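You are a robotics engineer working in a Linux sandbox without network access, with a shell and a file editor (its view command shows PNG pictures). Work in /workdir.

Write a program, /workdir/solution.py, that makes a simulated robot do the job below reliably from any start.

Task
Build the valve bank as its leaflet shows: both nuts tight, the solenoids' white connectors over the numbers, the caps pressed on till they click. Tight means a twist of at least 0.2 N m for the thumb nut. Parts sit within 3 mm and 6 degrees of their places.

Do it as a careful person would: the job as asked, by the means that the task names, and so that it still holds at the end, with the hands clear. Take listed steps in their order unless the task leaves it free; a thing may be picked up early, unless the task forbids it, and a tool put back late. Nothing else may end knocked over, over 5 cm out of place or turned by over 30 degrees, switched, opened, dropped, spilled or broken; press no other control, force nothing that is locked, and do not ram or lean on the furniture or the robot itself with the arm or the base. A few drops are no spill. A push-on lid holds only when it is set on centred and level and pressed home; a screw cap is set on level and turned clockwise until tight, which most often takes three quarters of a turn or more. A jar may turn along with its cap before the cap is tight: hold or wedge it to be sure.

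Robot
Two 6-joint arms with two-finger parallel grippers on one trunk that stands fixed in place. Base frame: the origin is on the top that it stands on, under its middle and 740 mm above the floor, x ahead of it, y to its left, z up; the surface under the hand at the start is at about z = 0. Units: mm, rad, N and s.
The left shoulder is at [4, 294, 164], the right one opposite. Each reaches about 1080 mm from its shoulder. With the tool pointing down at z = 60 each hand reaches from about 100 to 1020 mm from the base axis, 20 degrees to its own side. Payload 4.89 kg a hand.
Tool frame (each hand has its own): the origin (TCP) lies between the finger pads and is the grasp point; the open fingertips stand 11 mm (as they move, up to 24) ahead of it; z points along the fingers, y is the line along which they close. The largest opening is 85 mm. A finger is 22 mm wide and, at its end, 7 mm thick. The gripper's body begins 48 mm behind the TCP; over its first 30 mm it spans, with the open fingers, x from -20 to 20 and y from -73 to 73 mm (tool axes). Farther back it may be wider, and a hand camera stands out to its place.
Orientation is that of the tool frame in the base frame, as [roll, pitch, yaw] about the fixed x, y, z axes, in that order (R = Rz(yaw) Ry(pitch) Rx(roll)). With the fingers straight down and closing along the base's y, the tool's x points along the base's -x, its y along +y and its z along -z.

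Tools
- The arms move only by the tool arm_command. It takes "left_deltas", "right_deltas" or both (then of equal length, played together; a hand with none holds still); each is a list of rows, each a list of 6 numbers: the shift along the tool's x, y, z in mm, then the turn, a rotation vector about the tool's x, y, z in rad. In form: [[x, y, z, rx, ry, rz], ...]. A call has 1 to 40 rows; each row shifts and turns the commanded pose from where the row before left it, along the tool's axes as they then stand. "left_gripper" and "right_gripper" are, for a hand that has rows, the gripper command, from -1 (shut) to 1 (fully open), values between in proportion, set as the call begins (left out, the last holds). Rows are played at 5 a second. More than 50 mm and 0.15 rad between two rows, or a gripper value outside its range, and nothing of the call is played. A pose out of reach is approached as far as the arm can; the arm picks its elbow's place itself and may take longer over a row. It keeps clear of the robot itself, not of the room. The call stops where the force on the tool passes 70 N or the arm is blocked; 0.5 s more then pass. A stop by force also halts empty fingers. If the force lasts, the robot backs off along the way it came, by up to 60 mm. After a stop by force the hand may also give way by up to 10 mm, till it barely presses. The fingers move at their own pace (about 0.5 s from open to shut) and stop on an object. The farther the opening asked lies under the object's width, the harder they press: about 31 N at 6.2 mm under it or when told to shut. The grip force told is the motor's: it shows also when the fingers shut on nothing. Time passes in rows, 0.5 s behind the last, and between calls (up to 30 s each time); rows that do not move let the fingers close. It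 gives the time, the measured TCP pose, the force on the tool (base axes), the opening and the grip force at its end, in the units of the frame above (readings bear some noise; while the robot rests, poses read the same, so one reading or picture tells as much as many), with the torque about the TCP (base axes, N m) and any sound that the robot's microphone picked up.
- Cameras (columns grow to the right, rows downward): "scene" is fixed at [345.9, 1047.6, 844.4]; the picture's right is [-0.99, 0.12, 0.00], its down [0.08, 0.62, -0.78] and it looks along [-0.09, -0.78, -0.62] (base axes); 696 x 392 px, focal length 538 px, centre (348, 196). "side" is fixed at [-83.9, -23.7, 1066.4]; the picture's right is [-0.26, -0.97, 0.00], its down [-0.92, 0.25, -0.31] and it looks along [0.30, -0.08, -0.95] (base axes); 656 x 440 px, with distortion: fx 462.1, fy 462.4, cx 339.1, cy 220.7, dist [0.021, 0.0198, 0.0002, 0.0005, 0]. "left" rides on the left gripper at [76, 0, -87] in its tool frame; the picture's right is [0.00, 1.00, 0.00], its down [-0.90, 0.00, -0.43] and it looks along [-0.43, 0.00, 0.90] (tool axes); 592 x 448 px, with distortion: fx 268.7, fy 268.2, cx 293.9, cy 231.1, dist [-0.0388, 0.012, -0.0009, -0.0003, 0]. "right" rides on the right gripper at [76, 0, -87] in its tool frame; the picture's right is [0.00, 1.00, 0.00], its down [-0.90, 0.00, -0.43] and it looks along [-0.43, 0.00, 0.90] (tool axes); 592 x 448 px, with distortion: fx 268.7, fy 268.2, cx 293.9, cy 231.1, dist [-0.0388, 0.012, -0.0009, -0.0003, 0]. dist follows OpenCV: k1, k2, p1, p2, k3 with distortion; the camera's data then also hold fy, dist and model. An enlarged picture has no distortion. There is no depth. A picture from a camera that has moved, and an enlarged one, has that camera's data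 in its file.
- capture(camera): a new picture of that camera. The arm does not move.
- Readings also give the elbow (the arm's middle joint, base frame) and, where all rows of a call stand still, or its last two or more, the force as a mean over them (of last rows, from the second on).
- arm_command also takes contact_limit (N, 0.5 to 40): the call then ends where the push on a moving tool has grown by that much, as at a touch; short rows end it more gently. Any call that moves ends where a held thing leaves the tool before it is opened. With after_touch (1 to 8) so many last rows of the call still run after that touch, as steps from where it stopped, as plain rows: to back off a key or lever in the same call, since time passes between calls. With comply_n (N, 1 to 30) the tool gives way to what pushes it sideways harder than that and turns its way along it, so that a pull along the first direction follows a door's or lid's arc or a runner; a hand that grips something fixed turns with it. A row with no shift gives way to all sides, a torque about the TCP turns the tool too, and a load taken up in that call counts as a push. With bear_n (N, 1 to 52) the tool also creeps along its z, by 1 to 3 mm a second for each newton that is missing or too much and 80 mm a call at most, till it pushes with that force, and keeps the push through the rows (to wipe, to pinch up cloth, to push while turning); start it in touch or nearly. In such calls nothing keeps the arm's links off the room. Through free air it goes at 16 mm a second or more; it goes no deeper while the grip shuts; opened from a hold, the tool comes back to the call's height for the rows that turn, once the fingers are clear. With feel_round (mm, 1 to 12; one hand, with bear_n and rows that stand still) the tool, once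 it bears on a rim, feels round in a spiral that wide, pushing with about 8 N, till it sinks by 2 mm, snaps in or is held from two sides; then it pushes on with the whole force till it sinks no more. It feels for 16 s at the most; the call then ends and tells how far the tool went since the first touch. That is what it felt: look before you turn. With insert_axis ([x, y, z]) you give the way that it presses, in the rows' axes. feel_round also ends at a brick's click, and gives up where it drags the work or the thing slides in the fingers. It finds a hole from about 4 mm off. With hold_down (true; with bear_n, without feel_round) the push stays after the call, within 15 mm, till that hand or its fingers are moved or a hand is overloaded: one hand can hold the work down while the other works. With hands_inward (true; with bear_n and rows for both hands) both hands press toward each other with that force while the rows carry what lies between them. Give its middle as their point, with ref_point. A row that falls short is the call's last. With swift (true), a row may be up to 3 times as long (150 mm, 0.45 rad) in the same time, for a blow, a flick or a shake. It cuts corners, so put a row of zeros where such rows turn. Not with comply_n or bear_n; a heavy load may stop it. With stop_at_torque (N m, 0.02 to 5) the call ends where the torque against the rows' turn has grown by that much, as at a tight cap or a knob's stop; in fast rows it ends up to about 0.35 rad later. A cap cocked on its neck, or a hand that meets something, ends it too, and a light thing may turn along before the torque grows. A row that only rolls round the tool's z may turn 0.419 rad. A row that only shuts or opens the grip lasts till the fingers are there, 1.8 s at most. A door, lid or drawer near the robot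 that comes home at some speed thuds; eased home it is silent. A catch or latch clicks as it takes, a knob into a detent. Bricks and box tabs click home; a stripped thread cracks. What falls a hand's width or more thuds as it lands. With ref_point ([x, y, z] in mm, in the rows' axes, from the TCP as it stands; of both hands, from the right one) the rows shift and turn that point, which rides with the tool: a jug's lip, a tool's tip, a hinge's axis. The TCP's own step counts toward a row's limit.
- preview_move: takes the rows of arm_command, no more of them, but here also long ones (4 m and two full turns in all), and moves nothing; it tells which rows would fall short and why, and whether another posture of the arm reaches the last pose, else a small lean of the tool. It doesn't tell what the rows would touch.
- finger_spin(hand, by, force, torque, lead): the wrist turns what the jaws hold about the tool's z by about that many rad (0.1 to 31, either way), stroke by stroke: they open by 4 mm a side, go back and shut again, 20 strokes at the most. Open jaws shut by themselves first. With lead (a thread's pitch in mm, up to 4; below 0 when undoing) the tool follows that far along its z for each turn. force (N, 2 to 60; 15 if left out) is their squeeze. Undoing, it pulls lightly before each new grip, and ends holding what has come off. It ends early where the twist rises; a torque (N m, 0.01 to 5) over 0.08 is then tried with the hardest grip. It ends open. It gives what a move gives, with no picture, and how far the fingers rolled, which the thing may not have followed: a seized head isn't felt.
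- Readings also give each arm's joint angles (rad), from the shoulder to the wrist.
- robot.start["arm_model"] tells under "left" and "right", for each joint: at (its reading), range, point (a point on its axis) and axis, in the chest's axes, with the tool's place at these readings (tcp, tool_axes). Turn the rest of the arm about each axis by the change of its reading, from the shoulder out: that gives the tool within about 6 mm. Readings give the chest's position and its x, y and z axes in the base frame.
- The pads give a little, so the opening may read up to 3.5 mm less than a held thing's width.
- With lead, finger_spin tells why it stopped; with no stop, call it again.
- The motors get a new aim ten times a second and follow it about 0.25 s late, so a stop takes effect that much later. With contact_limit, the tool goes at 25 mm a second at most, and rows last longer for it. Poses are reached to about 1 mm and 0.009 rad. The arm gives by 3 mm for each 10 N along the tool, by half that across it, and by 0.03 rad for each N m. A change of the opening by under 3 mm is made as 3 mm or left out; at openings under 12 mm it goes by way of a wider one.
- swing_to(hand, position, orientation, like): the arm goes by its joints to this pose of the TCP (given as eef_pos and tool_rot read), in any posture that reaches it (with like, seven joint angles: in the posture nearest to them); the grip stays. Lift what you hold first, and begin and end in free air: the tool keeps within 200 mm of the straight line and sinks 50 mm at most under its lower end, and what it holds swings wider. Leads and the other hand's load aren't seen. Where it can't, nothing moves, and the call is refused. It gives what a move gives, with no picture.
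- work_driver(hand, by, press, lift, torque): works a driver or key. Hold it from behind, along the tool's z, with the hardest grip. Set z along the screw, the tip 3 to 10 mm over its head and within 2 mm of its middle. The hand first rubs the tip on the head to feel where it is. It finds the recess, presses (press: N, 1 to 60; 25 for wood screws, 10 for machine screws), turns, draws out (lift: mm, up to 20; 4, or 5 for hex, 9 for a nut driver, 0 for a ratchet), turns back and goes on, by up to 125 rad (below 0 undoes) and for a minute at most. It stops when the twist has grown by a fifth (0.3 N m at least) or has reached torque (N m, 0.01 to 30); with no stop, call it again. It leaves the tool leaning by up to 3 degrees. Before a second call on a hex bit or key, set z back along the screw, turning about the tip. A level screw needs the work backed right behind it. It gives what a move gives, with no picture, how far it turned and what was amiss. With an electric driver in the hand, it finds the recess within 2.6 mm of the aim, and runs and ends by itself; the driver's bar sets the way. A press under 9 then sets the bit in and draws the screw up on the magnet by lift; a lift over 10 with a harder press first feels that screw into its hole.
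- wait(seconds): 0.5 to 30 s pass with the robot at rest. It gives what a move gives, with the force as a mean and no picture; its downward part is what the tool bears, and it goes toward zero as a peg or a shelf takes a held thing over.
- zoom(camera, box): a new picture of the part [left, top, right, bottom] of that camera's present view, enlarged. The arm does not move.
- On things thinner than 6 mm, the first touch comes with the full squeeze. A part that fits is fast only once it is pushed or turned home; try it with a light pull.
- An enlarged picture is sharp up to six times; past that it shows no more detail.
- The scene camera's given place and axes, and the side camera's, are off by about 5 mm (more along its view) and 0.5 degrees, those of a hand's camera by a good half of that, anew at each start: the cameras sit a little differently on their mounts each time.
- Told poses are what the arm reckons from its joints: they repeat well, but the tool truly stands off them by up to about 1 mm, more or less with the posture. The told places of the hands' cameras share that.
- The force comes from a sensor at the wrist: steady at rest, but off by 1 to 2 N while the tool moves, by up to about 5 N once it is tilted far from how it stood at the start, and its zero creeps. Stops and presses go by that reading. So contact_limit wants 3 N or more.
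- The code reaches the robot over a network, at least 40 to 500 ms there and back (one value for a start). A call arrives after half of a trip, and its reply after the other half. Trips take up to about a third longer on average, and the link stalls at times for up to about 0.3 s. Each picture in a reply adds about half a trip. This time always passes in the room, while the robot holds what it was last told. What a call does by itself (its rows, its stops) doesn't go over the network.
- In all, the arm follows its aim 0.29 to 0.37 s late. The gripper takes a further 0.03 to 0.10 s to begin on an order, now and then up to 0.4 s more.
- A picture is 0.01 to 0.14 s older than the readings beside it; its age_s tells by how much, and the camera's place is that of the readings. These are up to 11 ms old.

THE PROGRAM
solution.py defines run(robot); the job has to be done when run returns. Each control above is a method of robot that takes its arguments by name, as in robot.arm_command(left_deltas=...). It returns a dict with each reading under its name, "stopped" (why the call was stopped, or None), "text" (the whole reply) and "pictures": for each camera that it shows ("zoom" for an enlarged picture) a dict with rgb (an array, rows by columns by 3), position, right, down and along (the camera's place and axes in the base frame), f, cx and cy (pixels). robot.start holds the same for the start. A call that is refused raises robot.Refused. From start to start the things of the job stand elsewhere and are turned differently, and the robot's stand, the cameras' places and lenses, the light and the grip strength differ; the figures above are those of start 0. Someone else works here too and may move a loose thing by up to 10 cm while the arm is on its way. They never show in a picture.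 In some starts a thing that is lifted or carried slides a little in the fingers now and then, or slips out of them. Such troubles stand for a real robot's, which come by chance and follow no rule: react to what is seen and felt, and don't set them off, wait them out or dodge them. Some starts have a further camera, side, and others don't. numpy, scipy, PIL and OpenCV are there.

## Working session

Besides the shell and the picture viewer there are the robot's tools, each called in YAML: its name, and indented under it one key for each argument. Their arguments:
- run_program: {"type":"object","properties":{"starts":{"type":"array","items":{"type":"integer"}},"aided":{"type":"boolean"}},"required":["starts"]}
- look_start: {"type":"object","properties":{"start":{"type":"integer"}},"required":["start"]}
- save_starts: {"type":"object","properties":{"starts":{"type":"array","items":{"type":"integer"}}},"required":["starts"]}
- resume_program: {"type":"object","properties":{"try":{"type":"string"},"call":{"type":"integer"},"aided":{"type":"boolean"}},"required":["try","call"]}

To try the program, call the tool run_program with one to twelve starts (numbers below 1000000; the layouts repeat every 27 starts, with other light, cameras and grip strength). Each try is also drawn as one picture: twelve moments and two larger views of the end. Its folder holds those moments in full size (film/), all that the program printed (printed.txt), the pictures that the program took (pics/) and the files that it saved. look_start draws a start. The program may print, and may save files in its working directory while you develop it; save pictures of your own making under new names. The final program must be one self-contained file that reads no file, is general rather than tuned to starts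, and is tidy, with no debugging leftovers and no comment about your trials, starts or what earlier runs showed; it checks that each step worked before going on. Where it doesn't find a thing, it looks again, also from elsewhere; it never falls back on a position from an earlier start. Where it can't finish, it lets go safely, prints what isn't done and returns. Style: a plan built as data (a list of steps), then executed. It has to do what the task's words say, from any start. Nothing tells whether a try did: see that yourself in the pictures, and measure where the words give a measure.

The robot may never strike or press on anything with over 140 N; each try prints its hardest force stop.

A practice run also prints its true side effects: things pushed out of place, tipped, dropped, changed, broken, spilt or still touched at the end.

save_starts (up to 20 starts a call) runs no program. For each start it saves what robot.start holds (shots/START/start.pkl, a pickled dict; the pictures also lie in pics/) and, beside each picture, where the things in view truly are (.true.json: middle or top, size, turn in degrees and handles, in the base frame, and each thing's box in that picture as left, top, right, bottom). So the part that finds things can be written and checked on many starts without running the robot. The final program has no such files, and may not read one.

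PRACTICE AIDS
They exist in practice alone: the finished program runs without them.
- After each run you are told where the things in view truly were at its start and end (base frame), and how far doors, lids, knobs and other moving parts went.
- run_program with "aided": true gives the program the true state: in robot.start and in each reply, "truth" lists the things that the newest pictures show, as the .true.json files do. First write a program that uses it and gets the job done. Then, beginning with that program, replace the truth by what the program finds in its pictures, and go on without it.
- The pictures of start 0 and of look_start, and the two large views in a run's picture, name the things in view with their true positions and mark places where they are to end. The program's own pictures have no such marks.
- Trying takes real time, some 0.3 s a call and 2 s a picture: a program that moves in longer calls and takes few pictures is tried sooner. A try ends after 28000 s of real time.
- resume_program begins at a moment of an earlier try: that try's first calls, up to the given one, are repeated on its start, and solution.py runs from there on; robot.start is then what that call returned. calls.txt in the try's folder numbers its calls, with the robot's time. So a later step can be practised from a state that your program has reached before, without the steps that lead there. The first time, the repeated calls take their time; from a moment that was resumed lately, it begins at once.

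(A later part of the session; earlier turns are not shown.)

```bash
cd /workdir; cat src/a_base.py src/f_arm.py src/i_bench.py
```

```text
"""Builds the valve bank of the leaflet with a two-armed robot.

The program surveys the bench with the hand cameras, reads the solenoids' order off
the leaflet, writes the job down as a list of steps and carries them out. Poses are
4x4 matrices in the base frame; units are mm, rad and N.
"""
import copy
import itertools
from collections import namedtuple
from contextlib import contextmanager
from dataclasses import dataclass
from functools import cached_property, partial
from operator import attrgetter, itemgetter

import cv2
import numpy as np
from scipy.spatial.transform import Rotation

PI = np.pi
UP = np.array([0.0, 0.0, 1.0])


class Trouble(Exception):
    """A move or a check went wrong; the step may be tried again."""


class NoRoute(Trouble):
    """A pose cannot be got to; nothing has moved."""


class Impasse(Trouble):
    """No way on is in sight, so that many more attempts are of no use."""


# ---------------------------------------------------------------- poses

def shift(x=0.0, y=0.0, z=0.0):
    pose = np.eye(4)
    pose[:3, 3] = x, y, z
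    return pose


def turn(x=0.0, y=0.0, z=0.0):
    pose = np.eye(4)
    pose[:3, :3] = cv2.Rodrigues(np.array([x, y, z], float))[0]
    return pose


def twist(step):
    """The pose of a shift followed by a rotation vector."""
    return shift(*step[:3]) @ turn(*step[3:])


def untwist(pose):
    return np.r_[pose[:3, 3], Rotation.from_matrix(pose[:3, :3]).as_rotvec()]


def inverse(pose):
    back = np.eye(4)
    back[:3, :3] = pose[:3, :3].T
    back[:3, 3] = -pose[:3, :3].T @ pose[:3, 3]
    return back


def apply(pose, points):
    return np.asarray(points, float) @ pose[:3, :3].T + pose[:3, 3]


def heading(pose):
    return np.arctan2(pose[1, 0], pose[0, 0])


def wrap(angle):
    return (angle + PI) % (2 * PI) - PI


def norm(vectors):
    return np.linalg.norm(vectors, axis=-1)


def apart(first, second):
    """How far two poses lie apart, in mm; a turn counts as it moves a point 50 mm out."""
    return norm(untwist(inverse(first) @ second) * [1, 1, 1, 50, 50, 50])


def hand_pose(position, yaw=0.0, lean=0.0):
    """Fingers down, the camera looking toward `yaw`; `lean` raises them that way."""
    return shift(*position) @ turn(z=yaw) @ turn(y=PI - lean)



# ---------------------------------------------------------------- one arm

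ROW_SHIFT, ROW_TURN, ROWS_A_SECOND, ROWS_A_CALL = 49.0, 0.148, 5, 40
GIVE = 0.3  # mm that the arm yields along the tool for each N
CAMERA_IN_TOOL = shift(76, 0, -87) @ turn(y=-0.4445) @ turn(z=PI / 2)


def rows_through(poses):
    return np.array([untwist(inverse(a) @ b) for a, b in zip(poses, poses[1:])])


def hand_shape(opening):
    """Boxes round the gripper, in the tool's frame: what it hides from its camera."""
    tip, half = tip_ahead(opening), opening / 2
    solids = [box(46, 150, -110, -54, 'grey')]
    for side in (-1, 1):
        solids += [box(24, 11, tip - 40, tip + 1, 'grey', y=side * (half + 4.5)),
                   box(24, 18, tip - 46, tip - 16, 'grey', y=side * (half + 9)),
                   box(40, 60, -50, tip - 36, 'grey', y=side * (half + 28))]
    return Shape(solids, spacing=100)


class Arm:
    """One arm with its gripper and camera. `aim` follows the commanded pose."""

    def __init__(self, robot, name):
        self.robot, self.name, self.side = robot, name, SIDES[name]
        self.readings = robot.start
        self.aim = self.pose
        self.mount = np.eye(4)
        self.heard = []
        self.camera = self.look()

    def reading(self, key):
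        return self.readings[f'{self.name}_{key}']

    @property
    def pose(self):
        pose = shift(*self.reading('eef_pos'))
        pose[:3, :3] = Rotation.from_euler('xyz', self.reading('tool_rot')).as_matrix()
        return pose

    @property
    def joints(self):
        return np.delete(self.reading('joint angles'), 2)

    @property
    def opening(self):
        return self.reading('width')

    @property
    def push(self):
        """The force with which something below bears against the tool."""
        return self.reading('wrist_force')[2]

    @property
    def torque(self):
        """The torque with which something resists a clockwise turn of the upright tool."""
        return self.reading('ft_torque')[2]

    def play(self, rows, opening=None, **options):
        """Plays rows; returns why they were stopped, or None."""
        options[f'{self.name}_deltas'] = np.asarray(rows, float).tolist()
        if opening is not None:
            options[f'{self.name}_gripper'] = float(np.clip(2 * opening / FULL_OPENING - 1, -1, 1))
        self.readings = self.robot.arm_command(**options)
        self.heard.append(str(self.readings.get('heard')))
        for row in rows:
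            self.aim = self.aim @ twist(row)
        off = untwist(inverse(self.aim) @ self.pose)
        if self.readings['stopped'] or norm(off[:3]) > 2.5 or norm(off[3:]) > 0.025:
            self.aim = self.pose
        return self.readings['stopped']

    def follow(self, rows, goal, opening=None, **options):
        """Plays rows that lead to a goal, and checks that the tool arrives.

        Returns whether it touched something before that, as a `contact_limit` allows it to.
        """
        for first in range(0, len(rows), ROWS_A_CALL):
            stopped = self.play(rows[first:first + ROWS_A_CALL], opening, **options)
            if stopped and 'as much as was asked' in stopped:
                return True
            if stopped:
                raise Trouble(f'the {self.name} arm was stopped: {stopped}')
        off = untwist(inverse(goal) @ self.pose)
        if norm(off[:3]) > 7 or norm(off[3:]) > 0.05:
            raise Trouble(f'the {self.name} arm fell {norm(off[:3]):.0f} mm short')
        return False

    def rows_to(self, goal, speed):
        step = untwist(inverse(self.aim) @ goal)
        longest = min(speed / ROWS_A_SECOND, ROW_SHIFT)
        count = int(max(norm(step[:3]) / longest, norm(step[3:]) / ROW_TURN)) + 1
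        return rows_through([self.aim @ twist(step * k / count) for k in range(count + 1)])

    def glide(self, goal, speed=200, opening=None):
        """Goes straight to a pose through free air."""
        self.follow(self.rows_to(goal, speed), goal, opening)

    def probe(self, goal, force, speed=25):
        """Goes straight toward a pose, gently; returns whether it met something."""
        return self.follow(self.rows_to(goal, speed), goal, contact_limit=force)

    def settle(self, goal, within=0.35, turn_within=0.012, tries=4):
        """Takes out what is left between the measured pose and the goal, across and in turn."""
        for _ in range(tries):
            off = untwist(inverse(self.pose) @ goal)
            if norm(off[:2]) < within and abs(off[5]) < turn_within:
                return
            self.glide(self.aim @ twist(0.6 * off))

    def bear(self, force, **options):
        """Pushes along the fingers with a force and eases off; returns the pose that it got to."""
        stopped = self.play(np.zeros((5, 6)), bear_n=force, **options)
        pose, give = self.pose, GIVE * max(self.push, 0)
        if stopped and 'feel_round' not in options:
            raise Trouble(f'the {self.name} arm was stopped: {stopped}')
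        if give > 1.5:
            self.play([[0, 0, 1 - give, 0, 0, 0]])
        self.aim = self.pose
        return pose @ shift(z=give / 10)

    def withdraw(self, distance, speed=100):
        """Draws back along the fingers, out of touch."""
        stopped = self.play(self.rows_to(self.aim @ shift(z=-distance), speed))
        self.aim = self.pose
        if stopped:
            raise Trouble(f'the {self.name} arm was stopped: {stopped}')

    def grip(self, opening):
        self.play([np.zeros(6)], opening)

    def accepts(self, poses):
        """Whether the robot's own check lets the tool pass through these poses."""
        chosen = np.unique(np.linspace(0, len(poses) - 1, ROWS_A_CALL).round().astype(int))
        rows = rows_through([self.aim] + [poses[index] for index in chosen])
        try:
            reply = self.robot.preview_move(**{f'{self.name}_deltas': rows.tolist()})
        except self.robot.Refused:
            return True
        return 'fall short' not in reply['text']

    def poses_between(self, start, goal):
        """Tool poses a row apart, on the way on which all joints turn evenly."""
        for count in itertools.count(1):
            poses = forward(self.side, np.linspace(start, goal, count + 1))[0]
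            rows = rows_through(poses)
            if norm(rows[:, :3]).max() < ROW_SHIFT - 5 and norm(rows[:, 3:]).max() < ROW_TURN - 0.015:
                return list(poses[1:])

    def travel(self, goal, room, opening=None):
        """Goes to a pose by a route that is clear in the room."""
        joints = solve_joints(self.side, goal)
        if joints is None:
            raise NoRoute(f'a pose is out of the {self.name} arm\'s reach')
        for route in itertools.islice(room.routes(self.joints, joints), 4):
            legs = [self.poses_between(a, b) for a, b in zip(route, route[1:])]
            if self.accepts(sum(legs, [])):
                for poses in legs:
                    rows = np.vstack([self.rows_to(poses[0], np.inf), *rows_through(poses)])
                    self.follow(rows, poses[-1], opening)
                return
        raise NoRoute(f'the {self.name} arm finds no clear route')

    def own_screens(self, pose, opening):
        joints = solve_joints(self.side, pose)
        return [(hand_shape(opening), pose)] + ([] if joints is None else arm_screens(self.side, joints)[:5])

    def view_from(self, pose):
        """The camera as it would stand with the open hand at a pose."""
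        view = copy.copy(self.camera)
        view.pose = pose @ CAMERA_IN_TOOL @ self.mount
        view.screens = self.own_screens(pose, FULL_OPENING)
        return view

    def look(self, points=None):
        """A picture of the hand's camera; enlarged round the points, if any are given."""
        if points is None:
            picture = self.robot.capture(camera=self.name)['pictures'][self.name]
        else:
            pixels, size = self.view_from(self.pose).project(points), self.camera.size
            low, high = pixels.min(0), pixels.max(0)
            half = size / 2 * np.clip(((high - low) / size).max(), 1 / 6, 1)
            middle = np.clip((low + high) / 2, half, size - half)
            part = np.r_[middle - half, middle + half].round().astype(int).tolist()
            picture = self.robot.zoom(camera=self.name, box=part)['pictures']['zoom']
        view = View(picture, self.pose @ CAMERA_IN_TOOL, self.mount)
        view.screens = self.own_screens(self.pose, self.opening)
        return view


# ---------------------------------------------------------------- the bench

START_HEIGHT, SURVEY_HEIGHT, CRUISE_HEIGHT = 340.0, 430.0, 100.0
REAR, LEFT_END, MOST_SLANT = -330.0, 700.0, 0.85
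MAST = [(MAST_FOOT, np.eye(4)), rod_between(MAST_POLE[0][0], MAST_POLE[1][0], 25)]


class Bench:
    """What is known of the bench. Of the two arms `arm` works, while `idle` stands parked."""

    def __init__(self, arm, idle):
        self.arm, self.idle = arm, idle
        self.top = np.array([[-45.0, -520.0], [400.0, LEFT_END]])
        self.bounds = np.array([[REAR, -515.0], [700.0, LEFT_END]])
        self.manifold = self.leaflet = self.hold = None
        self.floor = START_HEIGHT - 40
        self.furniture, self.loose, self.fitted = [], [], []
        self.open_seats, self.failures = [], []
        self.leeway = 0.0

    def things(self, but=None):
        """All that stands on the bench, as shapes with their poses."""
        fixed = [] if self.manifold is None else [(MANIFOLD, self.manifold), (FITTINGS, self.manifold)]
        return (self.furniture + [thing for thing in fixed if thing[0] is not but]
                + [part.thing for part in self.fitted + self.loose if part is not but])

    def screens(self, but=None):
        return MAST + arm_screens(self.idle.side, self.idle.joints) + self.things(but)

    def room(self, arm, opening, but=None, slack=0.0, **options):
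        other = self.idle.joints if arm is self.arm else PARKED
        return Room(arm.side, other, self.things(but), self.bounds, opening, slack=self.leeway + slack, **options)

    def travel(self, goal, opening=None):
        """Takes the working hand to a pose, high over the loose things."""
        load = self.hold and apply(self.hold.held, self.hold.kind.shape.skin)
        width = max(self.arm.opening, opening or 0)
        room = self.room(self.arm, width, load=load, floor=self.floor, finger_margin=10, body_margin=15)
        self.arm.travel(goal, room, opening)

    @contextmanager
    def trying(self, tool):
        """Remembers a pose of the hand if work there goes wrong, so that others are preferred."""
        try:
            yield
        except Trouble:
            self.failures.append((self.arm, tool))
            raise

    def swap(self):
        """Parks the working arm, so that the other one can work."""
        self.travel(forward(self.arm.side, PARKED)[0][0])
        self.arm, self.idle = self.idle, self.arm

    def look(self, points=None, but=None):
        view = self.arm.look(points)
        view.screens += self.screens(but)
        return view

    def reaches(self, pose):
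        """Takes the open hand to a pose, if it can get there."""
        try:
            if np.isfinite(self.room(self.arm, FULL_OPENING).crowding([pose])[0]):
                self.travel(pose, FULL_OPENING)
                return True
        except NoRoute:
            pass
        return False

    def views_from(self, poses, but=None):
        """Yields a picture from each of the poses that the hand can get to."""
        return (self.look(but=but) for pose in poses if self.reaches(pose))

    def raise_hands(self):
        for arm in (self.arm, self.idle):
            if arm.pose[2, 3] < START_HEIGHT:
                arm.glide(shift(z=START_HEIGHT - arm.pose[2, 3]) @ arm.aim)
        self.arm, self.idle = self.idle, self.arm
        self.swap()

    def find_fixtures(self):
        """Finds the manifold, the leaflet, the cartons and the wall."""
        poses = [hand_pose((x, y, SURVEY_HEIGHT), yaw) for x, yaw in ((215, 0), (290, -0.4), (150, 0.3))
                 for y in (230, -20, -270)]
        charts = []
        for view in self.views_from(poses):
            charts.append(Chart(view, self.top))
            if len(charts) >= 3:
                found = find_manifold(charts), find_leaflet(charts), find_cartons(charts)
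                if all(each is not None for each in found):
                    break
        else:
            raise Trouble('the manifold, the leaflet or the cartons are nowhere to be seen')
        self.manifold, self.leaflet, front = found
        cartons = Shape([box(CARTON_DEPTH, 2400, 0, CARTON_HEIGHT, 'any', x=CARTON_DEPTH / 2)])
        self.furniture = [(LEAFLET_STAND, self.leaflet), (cartons, shift(x=front - 3))]
        self.top[1, 0], self.bounds[1, 0], self.floor = front, front + CARTON_DEPTH, CRUISE_HEIGHT
        views = [chart.view for chart in charts]
        close = self.calibrate(views)
        for view in views + close:
            view.pose = view.told @ self.arm.mount
            view.screens = [thing for thing in view.screens if thing[0] is not FITTINGS]
        self.manifold = right_way_round([Chart(view, self.top) for view in close], self.manifold)
        wall = find_wall([Chart(view, self.top) for view in views], (200, front - 20))
        if wall is not None:
            self.top[0, 1] = self.bounds[0, 1] = wall

    def calibrate(self, earlier=()):
        """Finds how the camera sits on the hand from views of the manifold; returns the new ones."""
        x, y = self.manifold[:2, 3]
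        poses = [hand_pose((x + 20, y, z), yaw * self.arm.side)
                 for yaw, z in ((0, 330), (-1.9, 215), (-0.6, 185), (0.7, 215))]
        views = list(self.views_from(poses, but=MANIFOLD))

        def manifold(values):
            return self.manifold @ twist([values[0], values[1], 0, 0, 0, values[2]])

        fit = fit_edges([*earlier, *views], MANIFOLD,
                        lambda values, view: inverse(view.told @ twist(values[3:])) @ manifold(values),
                        [10, 10, 0.1, 3, 3, 3, 0.01, 0.01, 0.01], [8, 6, 4, 3, 2, 1.5, 1, 0.7, 0.7])
        if len(views) < 3 or fit.support < 0.6:
            raise Trouble(f'the {self.arm.name} camera does not show the manifold well')
        self.manifold, self.arm.mount = manifold(fit.values), twist(fit.values[3:])
        return views

    def read_leaflet(self):
        """The solenoids in the order of the stations, as the leaflet's view from above has them."""
        panel = apply(self.leaflet @ ABOVE_PANEL, [[x, y, 0] for x in (-190, 190) for y in (-90, 90)])
        x, y, _ = panel.mean(0)
        poses = [hand_pose((x - back, y + aside, z), -aside / 300, 0.15)
                 for back, z in ((150, 300), (110, 380)) for aside in (60, 160, -60)]
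        for view in self.views_from(poses):
            white = Chart(view, self.top).white
            view.screens = self.arm.own_screens(self.arm.pose, FULL_OPENING)
            sheet, _ = refine([view], LEAFLET, self.leaflet, (8, 8, 0, 0, 0, 0.03), (10, 6, 4, 2))
            order = solenoid_order(self.arm.look(panel), sheet, white)
            if order:
                return order
        raise Trouble('the leaflet cannot be read')

    def levels_under(self, chart, cell, kind):
        """The heights of the surfaces on which a thing that shows in a cell may stand."""
        def foot(level):
            return chart.point(cell, level + 12) - 12 * UP

        levels = {0.0, REST_HEIGHT} if kind is BAR else {0.0}
        for shape, pose in self.things() if kind.spins != 2 else []:
            for solid in shape.solids:
                if isinstance(solid, Box) and solid.colour in ('black', 'steel', 'tan', 'blue'):
                    level = pose[2, 3] + solid.high[2]
                    if stands(pose) and solid_gap(solid, apply(inverse(pose), foot(level))) < 6:
                        levels.add(level)
        levels |= {seat[2] for each, seat in self.open_seats if each is kind and norm(foot(seat[2]) - seat) < 25}
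        return sorted(levels)

    def examine(self, chart, cell, colour):
        """Enlarges what shows at a cell of a chart; the part that it is, or None."""
        kinds = [kind for kind in KINDS if kind.colour in kindred(colour)]
        reach = max(kind.shape.radius for kind in kinds) + 25
        point = chart.point(cell, 12)
        close = Chart(self.look(ring(reach, 12, *point[:2], 8)[0]), self.top, chart.white)
        cells = close.blobs(kindred(colour), 5, 80)
        if not cells:
            return None
        cell = min(cells, key=lambda cell: norm(cell - close.cells(point)))
        return identify(close, cell, [(kind, level) for kind in kinds
                                      for level in self.levels_under(close, cell, kind)])

    def observe(self):
        """Brings the list of loose things up to date with what the camera sees; returns the chart."""
        known, self.loose = self.loose, []
        chart = Chart(self.look(), self.top)
        self.loose = [part for part in known
                      if chart.view.slant(part.middle) > MOST_SLANT or chart.shows(*part.thing) > -0.5]
        chart.erase([part.thing for part in self.loose])
        for colours in dict.fromkeys(kindred(kind.colour) for kind in KINDS):
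            for cell in chart.blobs(colours, 6, 120)[:10]:
                point = chart.point(cell, 12)
                is_on_bench = ((self.top[0] - 60 < point[:2]) & (point[:2] < self.top[1])).all()
                if (is_on_bench and chart.view.slant(point) < MOST_SLANT and chart.has(colours, cell)
                        and any(self.lacks(kind) for kind in KINDS if kind.colour in colours)):
                    part = self.examine(chart, cell, colours[0])
                    if part:
                        chart.erase([each.thing for each in self.note(part)])
        return chart

    def sight(self, part):
        """Looks afresh at a listed part from near by; returns what is there now, or None."""
        chart = self.observe()
        if part not in self.loose:
            return None
        self.loose.remove(part)
        found = self.examine(chart, chart.cells(part.middle), part.kind.colour)
        if found is None:
            pose, fit = part.refit(self.look(part.frame), 2)
            found = Part(part.kind, pose, part.merit) if fit.support > 0.7 and fit.count > 30 else None
        if found and found.kind.mouth:
            found.pose = self.which_way_up(found, part.pose)
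        return found and self.note(found)[0]

    def which_way_up(self, part, expected):
        """The pose of a part that has a mouth, by a close look at the end that faces the camera."""
        toward = self.arm.view_from(self.arm.pose).eye - part.middle
        poses = sorted((part.pose, part.kind.turned_over(part.pose)), key=lambda pose: pose[:3, 2] @ toward)
        if poses[1][:3, 2] @ toward < 0.72 * norm(toward):
            return max(poses, key=lambda pose: pose[:3, 2] @ expected[:3, 2])
        view = self.look(apply(poses[0], ring(12, 0, 0, 0, 8)[0]))
        debug('mouth', part, poses, toward, view)
        return poses[0] if circle_contrast(view, poses[0], part.kind.mouth) > 0.5 else poses[1]

    def seen_on_seat(self, part):
        """How a part stands on its seat, looked for from several sides; None if it doesn't show."""
        sides = [hand_pose((*part.middle[:2], 200), yaw * self.arm.side) for yaw in (0, -1.4, -0.7)]
        turned = [Part(part.kind, part.pose @ turn(z=2 * PI * k / ROUND)) for k in range(ROUND // part.kind.spins)]
        for _ in itertools.chain([self.arm.pose], filter(self.reaches, sides)):
            view = self.look(part.frame)
            fits = [each.refit(view, 0.7, 3) for each in turned]
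            pose, fit = max(fits, key=lambda each: each[1].count * (each[1].support - 0.5))
            debug('confirm', part, pose, fit, view)
            if fit.support > 0.6 and fit.count > 20:
                return Part(part.kind, pose)
        return None

    def note(self, part):
        """Lists a part, in place of what was taken to be there; returns what it has listed."""
        parts = [part]
        if part.kind is BAR and abs(part.pose[2, 3] - REST_HEIGHT) < 1:
            parts.append(Part(BAR_REST, shift(z=-REST_HEIGHT) @ part.pose))
        for new in parts:
            self.loose = [old for old in self.loose if old.kind.colour not in kindred(new.kind.colour)
                          or norm(old.middle[:2] - new.middle[:2]) > 15] + [new]
        return parts

    def lacks(self, kind):
        return sum(part.kind is kind for part in self.loose + self.fitted) < kind.count

    def spots(self, spacing):
        """A grid of points just over the bench."""
        xs, ys = (np.arange(low + 15, high, spacing) for low, high in self.top.T)
        return np.array([[x, y, 10] for x in xs for y in ys if abs(y - self.manifold[1, 3]) < 600])

    def search(self):
        """Looks the bench over, with one hand and then the other, till all the parts are listed."""
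        spots = self.spots(30)
        unseen = 1 / (1 + (norm(spots[:, :2] - self.arm.pose[:2, 3]) / 250) ** 2)
        for is_second in (False, True):
            if is_second:
                self.swap()
            lookouts = self.lookouts(spots)
            for _ in range(min(7, len(lookouts))):
                pose, seen = lookouts.pop(np.argmax([unseen @ seen for _, seen in lookouts]))
                unseen[seen] *= 0.02
                if self.reaches(pose):
                    self.observe()
                if not any(map(self.lacks, PARTS)):
                    return

    def lookouts(self, spots):
        """Poses high over the bench, each with the spots that show well from it."""
        poses = [hand_pose((x, self.manifold[1, 3] + y, SURVEY_HEIGHT), yaw) for x in (130, 230, 330)
                 for y in range(-420, 421, 140) for yaw in (0, PI / 2, PI, -PI / 2)]
        costs = self.room(self.arm, FULL_OPENING, body_margin=25).crowding(poses)
        lookouts = []
        screens = [thing for thing in self.screens() if thing[0] is not MANIFOLD and thing[0].radius > 60]
        for pose in itertools.compress(poses, costs < 0.3):
            view = self.arm.view_from(pose)
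            view.screens += screens
            shown = view.inside(view.project(spots), 25) & ~view.screened(spots)
            lookouts.append((pose, shown & (view.slant(spots) < 0.69)))
        return lookouts

    def free_spots(self, near):
        """A few places, not far from a point, where a part can stand with room all round."""
        spots = self.spots(25)
        posts = [(Shape([Rod(190, 0, 20, 'any')]), shift(*arm_foot(side))) for side in SIDES.values()]
        gaps = [shape_gap(spots, *thing) for thing in self.things() + posts + MAST]
        gaps += [spots[:, 0] - 60, 500 - np.abs(spots[:, 1] - self.manifold[1, 3])]
        gaps = np.min(gaps, axis=0)
        merits = np.where(gaps > 35, np.minimum(gaps, 80) - 0.03 * norm(spots - near), -np.inf)
        chosen = []
        while len(chosen) < 6 and np.isfinite(merits.max()):
            chosen.append(spots[merits.argmax()] * [1, 1, 0])
            merits[norm(spots - chosen[-1]) < 110] = -np.inf
        return chosen
```

```bash
cd /workdir; cat src/g_things.py; cat dev/hooks.py; cat dev/mk.sh
```

```text
# ---------------------------------------------------------------- the things of the job

STATIONS, STUDS = (-52.0, 0.0, 52.0), (-100.0, 100.0)
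DECK, BAR_TOP, STEM_TOP = 45.0, 57.7, 99.0

# The manifold's x runs from station 1 to station 3; its numbers and ports are on its -y side.
MANIFOLD = Shape([box(290, 90, 0, 6, 'black'), box(236, 56, 6, DECK, 'steel')],
                 [Circle(10.4, DECK - 1, x) for x in STATIONS], spacing=4)
FITTINGS = Shape([box(22, 15, 14, 30, 'brass', x=129), box(18, 18, 12, 30, 'steel', x=-127)]
                 + [box(17, 14, 12, 29, 'blue', x, -35) for x in STATIONS]
                 + [Rod(4, DECK, 66, 'steel', x) for x in STUDS])

# The leaflet's x runs along its foot, its y up the sheet. Two of its pictures are landmarks:
# the cap, and the bank from above, onto which ABOVE_PANEL maps the manifold's frame.
LEAFLET_SLOPE = shift(z=6) @ turn(x=PI / 3)
ABOVE_PANEL = shift(150.5, 64) @ np.diag([0.314, 0.314, 0, 1])
LEAFLET = Shape([box(420, 300, -3, 0, 'white', y=150), box(91, 28, 0, 0.3, 'black', 150.5, 64),
                 box(21, 24, 0, 0.3, 'yellow', -14.5, 124.5)], spacing=5)
LEAFLET_STAND = Shape([box(426, 304, -200, 1, 'any', y=150)])
CARTON_HEIGHT, CARTON_DEPTH = 135.0, 260.0


# A pinch closes along the y of its frame; the less it costs, the better it holds.
Pinch = namedtuple('Pinch', 'frame width cost')
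ALONG_X, ALONG_Z = turn(z=PI / 2), turn(x=PI / 2)
ROUND = 24


def stands(pose):
    """Whether a thing's own z points straight up."""
    return pose[2, 2] > 0.9999


@dataclass(eq=False)
class Kind:
    """A kind of loose thing.

    `attitudes` are the ways it can rest, the proper one first. `spins` is how often it looks
    alike in one turn about its z. `pinches` are where the fingers may take it. A kind with a
    `mouth` looks alike when turned over, but for a circle of that radius on its underside.
    """
    name: str
    shape: Shape
    colour: str
    count: int
    attitudes: list
    spins: int
    pinches: tuple = ()
    mouth: float = None

    def resting(self, attitude):
        """The pose in which it rests so on the origin."""
        middle = apply(attitude, self.shape.middle)
        return shift(-middle[0], -middle[1], -apply(attitude, self.shape.corners)[:, 2].min()) @ attitude

    def plain(self, pose):
        """A pose as `identify` would give it: a round thing's spin about its own axis is left out."""
        if self.spins != ROUND:
            return pose
        axis = pose[:3, 2]
        yaw = np.arctan2(axis[1], axis[0]) if abs(axis[2]) < 0.9999 else 0.0
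        return shift(*pose[:3, 3]) @ turn(z=yaw) @ turn(y=np.arccos(np.clip(axis[2], -1, 1)))

    def turned_over(self, pose):
        return self.plain(pose @ shift(z=2 * self.shape.middle[2]) @ turn(y=PI))

    def alike(self, pose):
        """The poses, turned about the upright, that cannot be told from this one."""
        spins = self.spins if abs(pose[2, 2]) > 0.9999 else 1
        return [pose @ turn(z=2 * PI * k / spins) for k in range(spins)]


@dataclass(eq=False)
class Part:
    """A loose thing; `merit` is how well it was recognised."""
    kind: Kind
    pose: np.ndarray
    merit: float = 1.0

    @property
    def middle(self):
        return apply(self.pose, self.kind.shape.middle)

    @property
    def corners(self):
        return apply(self.pose, self.kind.shape.corners)

    @property
    def thing(self):
        return self.kind.shape, self.pose

    @property
    def frame(self):
        """Points that frame it in a picture, with some room round it."""
        return np.vstack([self.corners + 6 * way for way in np.r_[np.eye(3), -np.eye(3)]])

    def refit(self, view, across, up=0.0):
        """Its pose as a close picture shows it, expected within so many mm; and the fit."""
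        spin = 0.06 * (len(self.kind.alike(self.pose)) < ROUND)
        return refine([view], self.kind.shape, self.pose, (across, across, up, 0, 0, spin), FINE_REACHES)


UPRIGHT, UPENDED, LYING = np.eye(4), turn(y=PI), turn(y=PI / 2)
REST_HEIGHT = 14.0
CARTRIDGE = Kind('cartridge', Shape([Rod(10, 0, 23, 'brass'), Rod(14, 23, 27, 'brass'),
                                     Rod(6, 27, 66.5, 'steel'), Rod(4, 66.5, 75.7, 'steel')],
                                    [Circle(10, 5.4), Circle(2.6, 77)]),
                 'brass', 3, [UPRIGHT, turn(y=1.765), turn(y=1.4)], ROUND,
                 (Pinch(shift(z=35.5), 12, 0), Pinch(shift(z=43), 12, 1.5), Pinch(shift(z=54), 12, 4),
                  Pinch(shift(z=25), 28, 5), Pinch(shift(z=38.5) @ ALONG_Z, 77, 5)))
BAR = Kind('clamp bar', Shape([box(232, 36, 0, 8, 'blue')], [Circle(6.4, 8, x) for x in STATIONS]
                              + [Circle(4.2, 8, x) for x in STUDS], spacing=3),
           'blue', 1, [UPRIGHT], 2, tuple(Pinch(shift(x, 0, 4), 36, abs(x) / 8) for x in (0, 26, -26, 52, -52)))
NUT = Kind('thumb nut', Shape([Rod(7, 0, 6.4, 'brass'), Rod(12.4, 6.4, 17, 'brass'), Rod(11.7, 17, 18, 'brass')],
                              [Circle(4.25, 18), Circle(4.25, 0)]),
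           'brass', 2, [UPRIGHT, turn(y=0.85), LYING, UPENDED], ROUND,
           (Pinch(shift(z=12), 25, 0), Pinch(shift(z=9) @ ALONG_Z, 18, 1)))
CAP = Kind('cap', Shape([Rod(9.5, 0, 15, 'yellow')], [Circle(4.2, 0)]),
           'yellow', 3, [UPRIGHT, LYING, UPENDED], ROUND,
           (Pinch(shift(z=8.5), 19, 0), Pinch(shift(z=8) @ ALONG_Z, 16, 1)), mouth=4.2)
SOLENOIDS = [Kind(f'{colour} solenoid',
                  Shape([box(30, 34, 0, 32, colour), box(20, 12, 6, 25, 'white', y=-23)],
                        [Circle(6.5, 32), Circle(6.5, 0)]),
                  colour, 1, [UPRIGHT, LYING, turn(x=-PI / 2), turn(x=PI / 2)], 1,
                  (Pinch(shift(0, -6, 16), 46, 1.5), Pinch(shift(z=16) @ ALONG_Z, 32, 1),
                   *(Pinch(shift(0, y, 16) @ ALONG_X, 30, abs(y) / 4) for y in (0, 11, -11))), mouth=7.7)
             for colour in ('red', 'black', 'green')]
RACK = Kind('rack', Shape([box(170, 48, 0, 20, 'tan')], spacing=4), 'tan', 1, [UPRIGHT], 2)
BAR_REST = Kind('bar rest', Shape([box(12, 60, 0, REST_HEIGHT, 'tan', x) for x in (-75, 75)]
                                  + [box(138, 16, 0, 7, 'tan')], spacing=4), 'tan', 1, [UPRIGHT], 2)
PARTS = [BAR, CARTRIDGE, NUT, CAP, *SOLENOIDS]
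KINDS = [BAR, RACK, BAR_REST, *PARTS[1:]]

# ======== DEV HOOKS (never in the final program)
import pickle, time
np.set_printoptions(suppress=True, precision=2, linewidth=200)
LOG = open('log.txt', 'a', buffering=1)
TRUTH, COUNT, T0 = {}, itertools.count(), time.time()
def log(*a): print(f'{time.time()-T0:5.0f}', *a, file=LOG)
class Spy:
    def __init__(s, robot):
        s.r, s.start, s.Refused, s.n, s.pics = robot, robot.start, robot.Refused, 0, 0
    def __getattr__(s, name):
        def call(**k):
            out = getattr(s.r, name)(**k); s.n += 1; TRUTH['n'] = s.n
            if 'truth' in out and name in ('capture', 'zoom'):
                t = out['truth']; TRUTH['last'] = t['things'] if isinstance(t, dict) else t
            if out.get('stopped') or out.get('heard'): log(f'  [{s.n}]', (out.get('stopped') or '').replace('the force on the tool changed by as much as was asked', 'TOUCH').split('; the commanded')[0][:150], out.get('heard') or '')
            for key in out:
                if 'leant' in key: log(f'  [{s.n}] !!! LEANT', key, out[key])
            return out
        return call
def dump_view(v):
    return dict(png=cv2.imencode('.png', v.rgb)[1], told=v.told, pose=v.pose, focal=v.focal, centre=v.centre, lens=v.lens,
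                screens=[([(type(x).__name__, tuple(x)) for x in sh.solids], p) for sh, p in v.screens])
_identify = identify
def identify(chart, cell, options):
    part = _identify(chart, cell, options); k = next(COUNT)
    pickle.dump(dict(view=dump_view(chart.view), white=chart.white, top=TRUTH['bench'].top, tool=TRUTH['bench'].arm.pose, cell=cell, options=[(x.name, l) for x, l in options], truth=TRUTH.get('last')), open(f'id{k:03d}.pkl', 'wb'))
    log('id', k, options[0][0].colour, chart.point(cell, 12)[:2].round(), '->', part and (part.kind.name, part.middle.round(1), round(float(np.degrees(np.arccos(part.pose[2, 2].clip(-1, 1))))), round(float(np.degrees(heading(part.pose)))), round(float(part.merit), 2)))
    return part
_init = Bench.__init__
def init(self, *a): TRUTH['bench'] = self; _init(self, *a)
_cal = Bench.calibrate
def cal(self, *a):
    r = _cal(self, *a); log('cal', self.arm.name, self.manifold[:2, 3], untwist(self.arm.mount) * [1, 1, 1, 1e3, 1e3, 1e3]); return r
Bench.calibrate = cal
Bench.__init__ = init

def true_near(point, word):
    T = [t for t in TRUTH.get('last') or [] if word.split()[-1] in t['name'] and (word.split()[-1] != 'solenoid' or t['name'] == word)]
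    if not T: return None
    t = min(T, key=lambda t: norm(np.array(t['centre']) - point))
    return f"true {(np.array(t['centre']) - point).round(1)} {t['yaw']} {t['tilt']}"
def state(a):
    return f"tcp {a.pose[:3,3]} F {a.reading('wrist_force')} Tz {a.reading('ft_torque')[2]} w {a.opening} g {a.reading('grip_force')} q5 {a.joints[5]:.2f}"
def keep(tag, view, **more):
    k = next(COUNT); b = TRUTH['bench']
    pickle.dump(dict(view=dump_view(view), tool=b.arm.pose, opening=b.arm.opening, truth=TRUTH.get('last'), held=b.hold and b.hold.held, **more), open(f'{tag}{k:03d}.pkl', 'wb'))
    return f'{tag}{k:03d}'
def slide(view, hold):
    arm = hold.arm; pads = shift(z=tip_ahead(hold.grip.width) - 6)
    f = fit_edges([view], hold.kind.shape, lambda v, w: inverse(w.pose) @ arm.pose @ pads @ twist([v[0], 0, v[1], 0, v[2], 0]) @ inverse(pads) @ hold.held, (3, 3, .15), (2, 1.5, 1, .7, .7))
    return f"slide {f.values[:2].round(1)} {np.degrees(f.values[2]):.1f} s {f.support:.2f}"
def debug(tag, *a):
    b = TRUTH['bench']; arm = b.arm; n = f"[{TRUTH['n']}]"
    if time.time() - T0 > TRUTH.get('cap', 4200): raise SystemExit('dev time cap')
    if tag == 'near':
        move, place, fit, view = a; k = move.part.kind; dz = fit.values[2]
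        log(n, keep(tag, view, kind=k.name, place=place), arm.name, k.name, 'w', move.grip.width, 'lean %.2f' % lean_of(place @ move.grip.pose), 'relay' if move.goal is not None else '', place[:3, 3].round(1), 'fit', fit.values[[0, 1]].round(1), 's %.2f dz %.1f' % (fit.support, dz), true_near(apply(place, k.shape.middle), k.name))
    elif tag == 'gripped':
        hold, fit, view = a; k = hold.kind
        log(n, keep(tag, view, kind=k.name, place=hold.part.pose, marks=hold.marks), 'w', arm.opening, 'g', arm.reading('grip_force'), 'fit', fit.values[[0, 1]].round(1), 's %.2f' % fit.support, 'off', untwist(hold.held @ hold.move.grip.pose)[:3].round(1), slide(view, hold), true_near(hold.part.middle, k.name))
    elif tag == 'gauge':
        k = b.hold.kind
        log(n, keep(tag, a[0], kind=k.name), 'w', arm.opening, 'still %.2f of %d med %.2f' % (a[1].mean(), len(a[1]), np.median(np.abs(a[2]))), slide(a[0], b.hold), true_near(b.hold.part.middle, k.name))
    elif tag == 'manifold':
        log(n, keep(tag, a[2], place=a[0]), a[0][:3, 3], a[1].values[[0, 1, 5]], 's %.2f' % a[1].support, a[1].count)
    elif tag == 'mouth':
        part, poses, toward, view = a; k = part.kind
        log(n, keep(tag, view, kind=k.name, place=poses[0]), k.name, 'facing %.2f' % (poses[1][:3, 2] @ toward / norm(toward)), 'contrast %.2f' % circle_contrast(view, poses[0], k.mouth), true_near(part.middle, k.name))
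    elif tag == 'left':
        log(n, '   left %.1f' % a[0], state(arm))
    elif tag == 'confirm':
        part, pose, fit, view = a
        log(n, keep(tag, view, kind=part.kind.name, place=part.pose), fit.values[:3], 'yaw %.1f s %.2f' % (np.degrees(wrap(heading(pose) - heading(part.pose))), fit.support), fit.count, true_near(part.middle, part.kind.name))
    elif tag == 'done':
        log(n, '=== DONE', a[0].title, 't', arm.readings['t'])
    else:
        log(n, '  ', tag, *[str(x)[:40] for x in a], state(arm))
_print = print
def print(*a, **k):
    if k: return _print(*a, **k)
    log('!!!', f"[{TRUTH.get('n')}]", *a)
    import sys, traceback
    if sys.exc_info()[1] and not isinstance(sys.exc_info()[1], Trouble): log(traceback.format_exc()); _print('BUG', *a)
    if 'built' in str(a[0]) or 'Not done' in str(a[0]): _print(*a)
_run = run
def run(robot):
    try: _run(Spy(robot))
    except SystemExit: _print('dev time cap')
#!/bin/bash
cd /workdir && cat src/*.py dev/hooks.py "$@" > solution.py && python3 -m py_compile solution.py && echo built
```

```bash
cd /workdir; cat dev/ed.py dev/sh.sh; grep -n '!!!' runs/032_start18/log.txt | cut -c1-160 | head -12; grep -n -A3 'started' runs/032_start*/log.txt | grep -E 'started|pulled' | cut -c1-150 | sed 's/runs.032_//' | head -60
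```

```text
def sub(p,a,b):
    import glob
    p=glob.glob(f'/workdir/src/{p}_*.py')[0] if len(p)==1 else '/workdir/'+p
    s=open(p).read(); assert s.count(a)==1,(p,s.count(a),a); open(p,'w').write(s.replace(a,b))
#!/bin/bash
# sh.sh RUN_startN from to [width]
awk -v a=$2 -v b=$3 '$1>=a && $1<=b' /workdir/runs/$1/log.txt | sed -E 's/stopped in row ([0-9]+) \((left|right) hand\)/r\1/; s/the (left|right) arm was stopped//; s/; the commanded.*//; s/\(the readings are from after the stop\)//; s/array//; s/  +/ /g' | cut -c1-${4:-150}
96:  489 !!! [294] thumb nut onto stud 2: the thumb nut has not caught its thread
98:  491 !!! [295] thumb nut onto stud 2: the left arm was stopped: stopped in row 3 (left hand): the force on the tool passed its limit at 70 N (the readings a
104:  531 !!! [314] thumb nut onto stud 2: the left arm was stopped: stopped in row 4 (left hand): the held thing left the tool; the commanded pose is now the m
110:  568 !!! [332] thumb nut onto stud 2: the left arm was stopped: stopped in row 3 (left hand): the force on the tool passed its limit at 70 N (the readings 
112:  569 !!! [333] thumb nut onto stud 2: the left arm was stopped: stopped in row 4 (left hand): the held thing left the tool; the commanded pose is now the m
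118:  607 !!! [353] thumb nut onto stud 2: the left arm was stopped: stopped in row 3 (left hand): the force on the tool passed its limit at 70 N (the readings 
120:  608 !!! [354] thumb nut onto stud 2: the left arm was stopped: stopped in row 3 (left hand): the held thing left the tool; the commanded pose is now the m
126:  650 !!! [374] thumb nut onto stud 2: the left arm was stopped: stopped in row 3 (left hand): the force on the tool passed its limit at 70 N (the readings 
128:  651 !!! [375] thumb nut onto stud 2: the left arm was stopped: stopped in row 3 (left hand): the held thing left the tool; the commanded pose is now the m
134:  691 !!! [395] thumb nut onto stud 2: the left arm was stopped: stopped in row 4 (left hand): the held thing left the tool; the commanded pose is now the m
140:  731 !!! [413] thumb nut onto stud 2: the left arm was stopped: stopped in row 3 (left hand): the force on the tool passed its limit at 70 N (the readings 
146:  771 !!! [431] thumb nut onto stud 2: the left arm was stopped: stopped in row 3 (left hand): the force on the tool passed its limit at 70 N (the readings 
start10/log.txt:71:  409 [220]    started tcp [255.   99.   95.7] F [-2.7, -0.4, 6.0] Tz 0.02 w 25.2 g 40.2 q5 2.89
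start10/log.txt-73-  410 [221]    pulled tcp [255.1  98.9  95.7] F [-3.1, 2.0, 0.1] Tz -0.03 w 25.2 g 41.0 q5 2.89
start10/log.txt:101:  635 [314]    started tcp [ 253.9 -102.8   94.8] F [-1.0, -0.4, 3.5] Tz 0.04 w 24.8 g 41.2 q5 -2.78
start10/log.txt-103-  637 [315]    pulled tcp [ 253.8 -102.8   94.8] F [-0.7, -1.0, 0.0] Tz 0.01 w 24.8 g 41.1 q5 -2.78
start14/log.txt:85:  468 [252]    started tcp [204.4  97.1  94.3] F [-0.5, 1.0, 3.1] Tz 0.04 w 24.6 g 30.9 q5 -2.85
start14/log.txt-87-  469 [253]    pulled tcp [204.4  97.1  94.3] F [-0.4, 0.7, -0.8] Tz 0.03 w 24.6 g 30.9 q5 -2.85
start14/log.txt:118:  709 [341]    started tcp [ 203.3 -102.3   94.6] F [-0.3, 2.0, 3.3] Tz 0.04 w 24.6 g 30.6 q5 -2.82
start14/log.txt-120-  711 [342]    pulled tcp [ 203.3 -102.3   94.6] F [0.0, 1.8, -1.0] Tz 0.0 w 24.6 g 30.7 q5 -2.82
start18/log.txt:70:  361 [220]    started tcp [254.3  98.   96.4] F [-3.6, 0.7, 3.3] Tz 0.03 w 25.1 g 38.7 q5 2.89
start18/log.txt-72-  363 [221]    pulled tcp [254.3  98.   96.4] F [-1.0, 0.4, -0.4] Tz -0.01 w 25.1 g 39.2 q5 2.89
start18/log.txt:95:  487 [293]    started tcp [ 253.5 -102.5   94.7] F [-0.2, 1.6, 4.2] Tz 0.04 w 24.8 g 38.9 q5 -2.78
start19/log.txt:66:  384 [205]    started tcp [254.1  96.9  95.6] F [3.1, -0.2, 2.3] Tz 0.05 w 24.8 g 36.0 q5 -2.81
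start19/log.txt-68-  386 [206]    pulled tcp [254.   97.   95.6] F [1.3, -0.7, -0.5] Tz 0.03 w 24.8 g 35.7 q5 -2.82
start19/log.txt:91:  507 [274]    started tcp [ 253.6 -102.6   94.7] F [0.1, 1.6, 4.8] Tz 0.05 w 25.2 g 35.9 q5 -2.78
start19/log.txt-93-  509 [275]    pulled tcp [ 253.6 -102.5   94.7] F [0.7, 0.1, -0.9] Tz 0.04 w 25.2 g 35.8 q5 -2.78
start2/log.txt:74:  448 [246]    started tcp [253.9  96.2  94.2] F [-1.1, -0.8, 6.2] Tz 0.03 w 24.4 g 25.3 q5 2.88
start2/log.txt-76-  450 [247]    pulled tcp [253.8  96.2  94.2] F [-0.2, 0.2, -0.6] Tz -0.02 w 24.4 g 25.8 q5 2.88
start2/log.txt:107:  673 [332]    started tcp [ 253.9 -103.    94.7] F [-0.7, 0.0, 3.4] Tz 0.03 w 24.4 g 25.6 q5 2.84
start2/log.txt-109-  677 [333]    pulled tcp [ 253.9 -103.    94.7] F [-0.8, 0.1, -0.3] Tz -0.01 w 24.4 g 26.0 q5 2.84
start20/log.txt:67:  336 [200]    started tcp [253.2  96.   94.5] F [0.7, -2.8, 2.3] Tz 0.04 w 24.9 g 25.2 q5 2.88
start20/log.txt-69-  338 [201]    pulled tcp [253.3  96.   94.5] F [-0.1, -0.2, -0.4] Tz 0.03 w 24.3 g 24.3 q5 2.88
start20/log.txt:96:  448 [270]    started tcp [ 253.1 -103.7   93.9] F [0.2, -3.3, 6.1] Tz 0.02 w 24.3 g 24.8 q5 2.84
start20/log.txt-98-  449 [271]    pulled tcp [ 253.1 -103.7   93.9] F [0.2, 0.2, -0.4] Tz -0.01 w 24.3 g 24.7 q5 2.84
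start21/log.txt:69:  425 [219]    started tcp [253.9  -3.3  94.7] F [-2.8, -5.2, 5.0] Tz 0.03 w 25.2 g 40.8 q5 2.76
start21/log.txt-71-  426 [220]    pulled tcp [253.9  -3.3  94.7] F [-0.9, -0.5, 0.1] Tz 0.02 w 25.2 g 40.9 q5 2.77
start21/log.txt:98:  627 [303]    started tcp [ 253.5 -203.5   95. ] F [-1.4, 0.1, 3.6] Tz 0.02 w 24.8 g 40.7 q5 2.81
start21/log.txt-100-  630 [304]    pulled tcp [ 253.5 -203.5   95.1] F [-2.1, 0.1, 0.3] Tz -0.02 w 24.8 g 40.1 q5 2.81
start22/log.txt:119:  723 [360]    started tcp [254.6  46.1  95. ] F [2.0, 0.8, 5.4] Tz 0.03 w 24.8 g 37.1 q5 -2.84
start22/log.txt-121-  727 [361]    pulled tcp [254.6  46.1  95. ] F [0.6, -0.4, -0.3] Tz 0.03 w 24.8 g 37.0 q5 -2.84
start22/log.txt:151:  971 [443]    started tcp [ 254.2 -154.3   95. ] F [-0.2, -0.4, 2.7] Tz 0.03 w 25.2 g 36.4 q5 -2.88
start22/log.txt-153-  973 [444]    pulled tcp [ 254.2 -154.3   95. ] F [0.2, 0.2, -1.1] Tz 0.01 w 25.2 g 36.3 q5 -2.88
start23/log.txt:65:  365 [202]    started tcp [253.4  -2.9  95. ] F [0.7, -3.5, 3.7] Tz 0.02 w 24.8 g 34.0 q5 2.76
start23/log.txt-67-  366 [203]    pulled tcp [253.4  -3.   95. ] F [0.0, 0.4, -0.8] Tz -0.02 w 24.8 g 33.7 q5 2.76
start23/log.txt:99:  511 [298]    started tcp [ 253.5 -202.5   94.9] F [-2.8, -4.7, 3.9] Tz 0.02 w 25.2 g 34.0 q5 2.83
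start23/log.txt-101-  514 [299]    pulled tcp [ 253.5 -202.6   94.9] F [-1.7, 0.1, -0.4] Tz -0.01 w 25.2 g 33.2 q5 2.83
start24/log.txt:152:  943 [447]    started tcp [254.3  -3.6  94.9] F [-1.7, -3.8, 4.0] Tz 0.04 w 25.2 g 23.5 q5 2.76
start24/log.txt-154-  945 [448]    pulled tcp [254.3  -3.5  94.9] F [-1.9, -4.9, -0.4] Tz 0.02 w 25.2 g 23.9 q5 2.76
start24/log.txt:190: 1295 [562]    started tcp [ 254.3 -203.4   95.9] F [-3.9, 1.7, 1.2] Tz 0.01 w 24.4 g 23.9 q5 2.81
start24/log.txt-192- 1297 [563]    pulled tcp [ 254.3 -203.4   95.9] F [-0.7, 0.2, 0.4] Tz -0.02 w 24.4 g 24.0 q5 2.81
start25/log.txt:76:  455 [237]    started tcp [254.2  47.3  95. ] F [-3.0, -2.2, 5.3] Tz 0.03 w 24.4 g 33.4 q5 2.83
start25/log.txt-78-  456 [238]    pulled tcp [254.2  47.3  95. ] F [-1.5, -0.7, 0.6] Tz 0.01 w 24.4 g 33.9 q5 2.83
start25/log.txt:102:  613 [306]    started tcp [ 254.1 -152.9   94.2] F [-2.5, -1.1, 2.4] Tz 0.01 w 25.2 g 33.9 q5 2.82
start25/log.txt-104-  615 [307]    pulled tcp [ 254.1 -152.9   94.2] F [-0.3, -0.3, 0.3] Tz -0.02 w 25.2 g 33.7 q5 2.82
start26/log.txt:66:  363 [201]    started tcp [254.2  96.3  95.1] F [-0.9, -1.2, 6.5] Tz 0.03 w 24.8 g 44.3 q5 2.88
start26/log.txt-68-  364 [202]    pulled tcp [254.2  96.3  95.1] F [0.3, 0.0, 0.0] Tz 0.02 w 24.8 g 45.0 q5 2.88
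start26/log.txt:96:  506 [288]    started tcp [ 254.1 -103.4   94.9] F [0.7, -0.8, 4.0] Tz 0.03 w 24.3 g 44.9 q5 2.84
start26/log.txt-98-  508 [289]    pulled tcp [ 254.1 -103.4   94.9] F [0.5, -0.2, 0.1] Tz 0.02 w 24.3 g 44.7 q5 2.84
```

```bash
cd /workdir; dev/sh.sh 032_start18 470 535 190; dev/sh.sh 032_start24 800 945 170 | grep -v ' id ' | head -50; sed -n '292,296p' runs/032_start18/calls.txt | cut -c1-400
```

```text
 470 [290] left 11.0 tcp [ 254.5 -102.1 106.7] F [0.5, 0.4, -1.3] Tz -0.01 w 25.1 g 38.6 q5 2.54
 472 [291] r3: TOUCH 
 474 [292] left 0.1 tcp [ 254.1 -102.1 95.9] F [-0.6, 1.5, 4.9] Tz 0.02 w 25.1 g 39.0 q5 2.54
 487 [293] started tcp [ 253.5 -102.5 94.7] F [-0.2, 1.6, 4.2] Tz 0.04 w 24.8 g 38.9 q5 -2.78
 489 !!! [294] thumb nut onto stud 2: the thumb nut has not caught its thread
 491 [295] r3: the force on the tool passed its limit at 70 N 
 491 !!! [295] thumb nut onto stud 2: : r3: the force on the tool passed its limit at 70 N 
 503 id 51 brass [247. -98.] -> ('thumb nut', ([ 255.2, -103.4, 74.3]), 0, 0, 1.36)
 514 id 52 brass [ 228. -104.] -> ('thumb nut', ([ 253.9, -102.6, 74.3]), 0, 0, 1.18)
 521 [308] near053 left thumb nut w 25 lean 0.00 [ 254.1 -103.2 65.3] fit [ 0.2 -0.5] s 0.94 dz 0.0 true [-0.1 0.2 -1.3] -51.0 0
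 529 [313] gripped054 w 25.1 g 38.7 fit [ 0. -0.] s 0.91 off [-0.2 0. 0.1] slide [-0.3 0.5] -0.1 s 0.92 true [-0.1 0. -1.3] -51.0 0
 531 [314] r4: the held thing left the tool 
 531 !!! [314] thumb nut onto stud 2: : r4: the held thing left the tool
 829 [409] near080 right thumb nut w 25 lean 0.52 relay [ 166.2 -488. 0. ] fit [0.2 0. ] s 0.85 dz 0.0 true [ 0.8 -1. -0. ] -91.0 0
 841 [416] gripped081 w 25.2 g 23.5 fit [0.7 1. ] s 0.80 off [-0.3 -1.2 -0.6] slide [ 0.8 -1.1] -0.5 s 0.81 true [ 0.2 -1.7 0. ] -91.0 0
 863 [422] r6: TOUCH 
 879 [431] near083 right thumb nut w 25 lean 0.00 [ 343.7 -303.2 0. ] fit [-0.6 0.2] s 0.88 dz 0.0 true [ 2.3 0.2 -0. ] 28.0 0
 887 [435] gripped084 w 25.2 g 23.9 fit [-1.2 -0.5] s 0.90 off [-0.6 -1.2 0.5] slide [ 0.6 -0.8] -0.2 s 0.92 true [ 1.8 0.7 -0. ] 28.0 0
 913 [440] gauge085 w 25.2 still 0.97 of 76 med 0.02 slide [ 0.7 -0.9] -0.3 s 0.88 true [ 0.3 -0.4 0.4] -47.0 0
 915 [441] manifold086 [ 253.66 -102.93 0. ] [-0.24 -0.22 -0. ] s 0.84 333
 918 [443] left 11.1 tcp [254.3 -4.2 107.3] F [-0.1, 0.3, -0.8] Tz 0.02 w 25.2 g 24.3 q5 -2.57
 921 [444] r3: TOUCH 
 926 [446] left -0.4 tcp [254.3 -3.5 96. ] F [-0.8, -0.7, 3.5] Tz 0.04 w 25.2 g 23.7 q5 -2.57
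 943 [447] started tcp [254.3 -3.6 94.9] F [-1.7, -3.8, 4.0] Tz 0.04 w 25.2 g 23.5 q5 2.76
 945 [448] r4: TOUCH 
 945 [448] pulled tcp [254.3 -3.5 94.9] F [-1.9, -4.9, -0.4] Tz 0.02 w 25.2 g 23.9 q5 2.76
292 431.3 s arm_command
293 439.3 s arm_command
294 440.9 s arm_command
295 442.1 s arm_command
296 443.3 s arm_command
```

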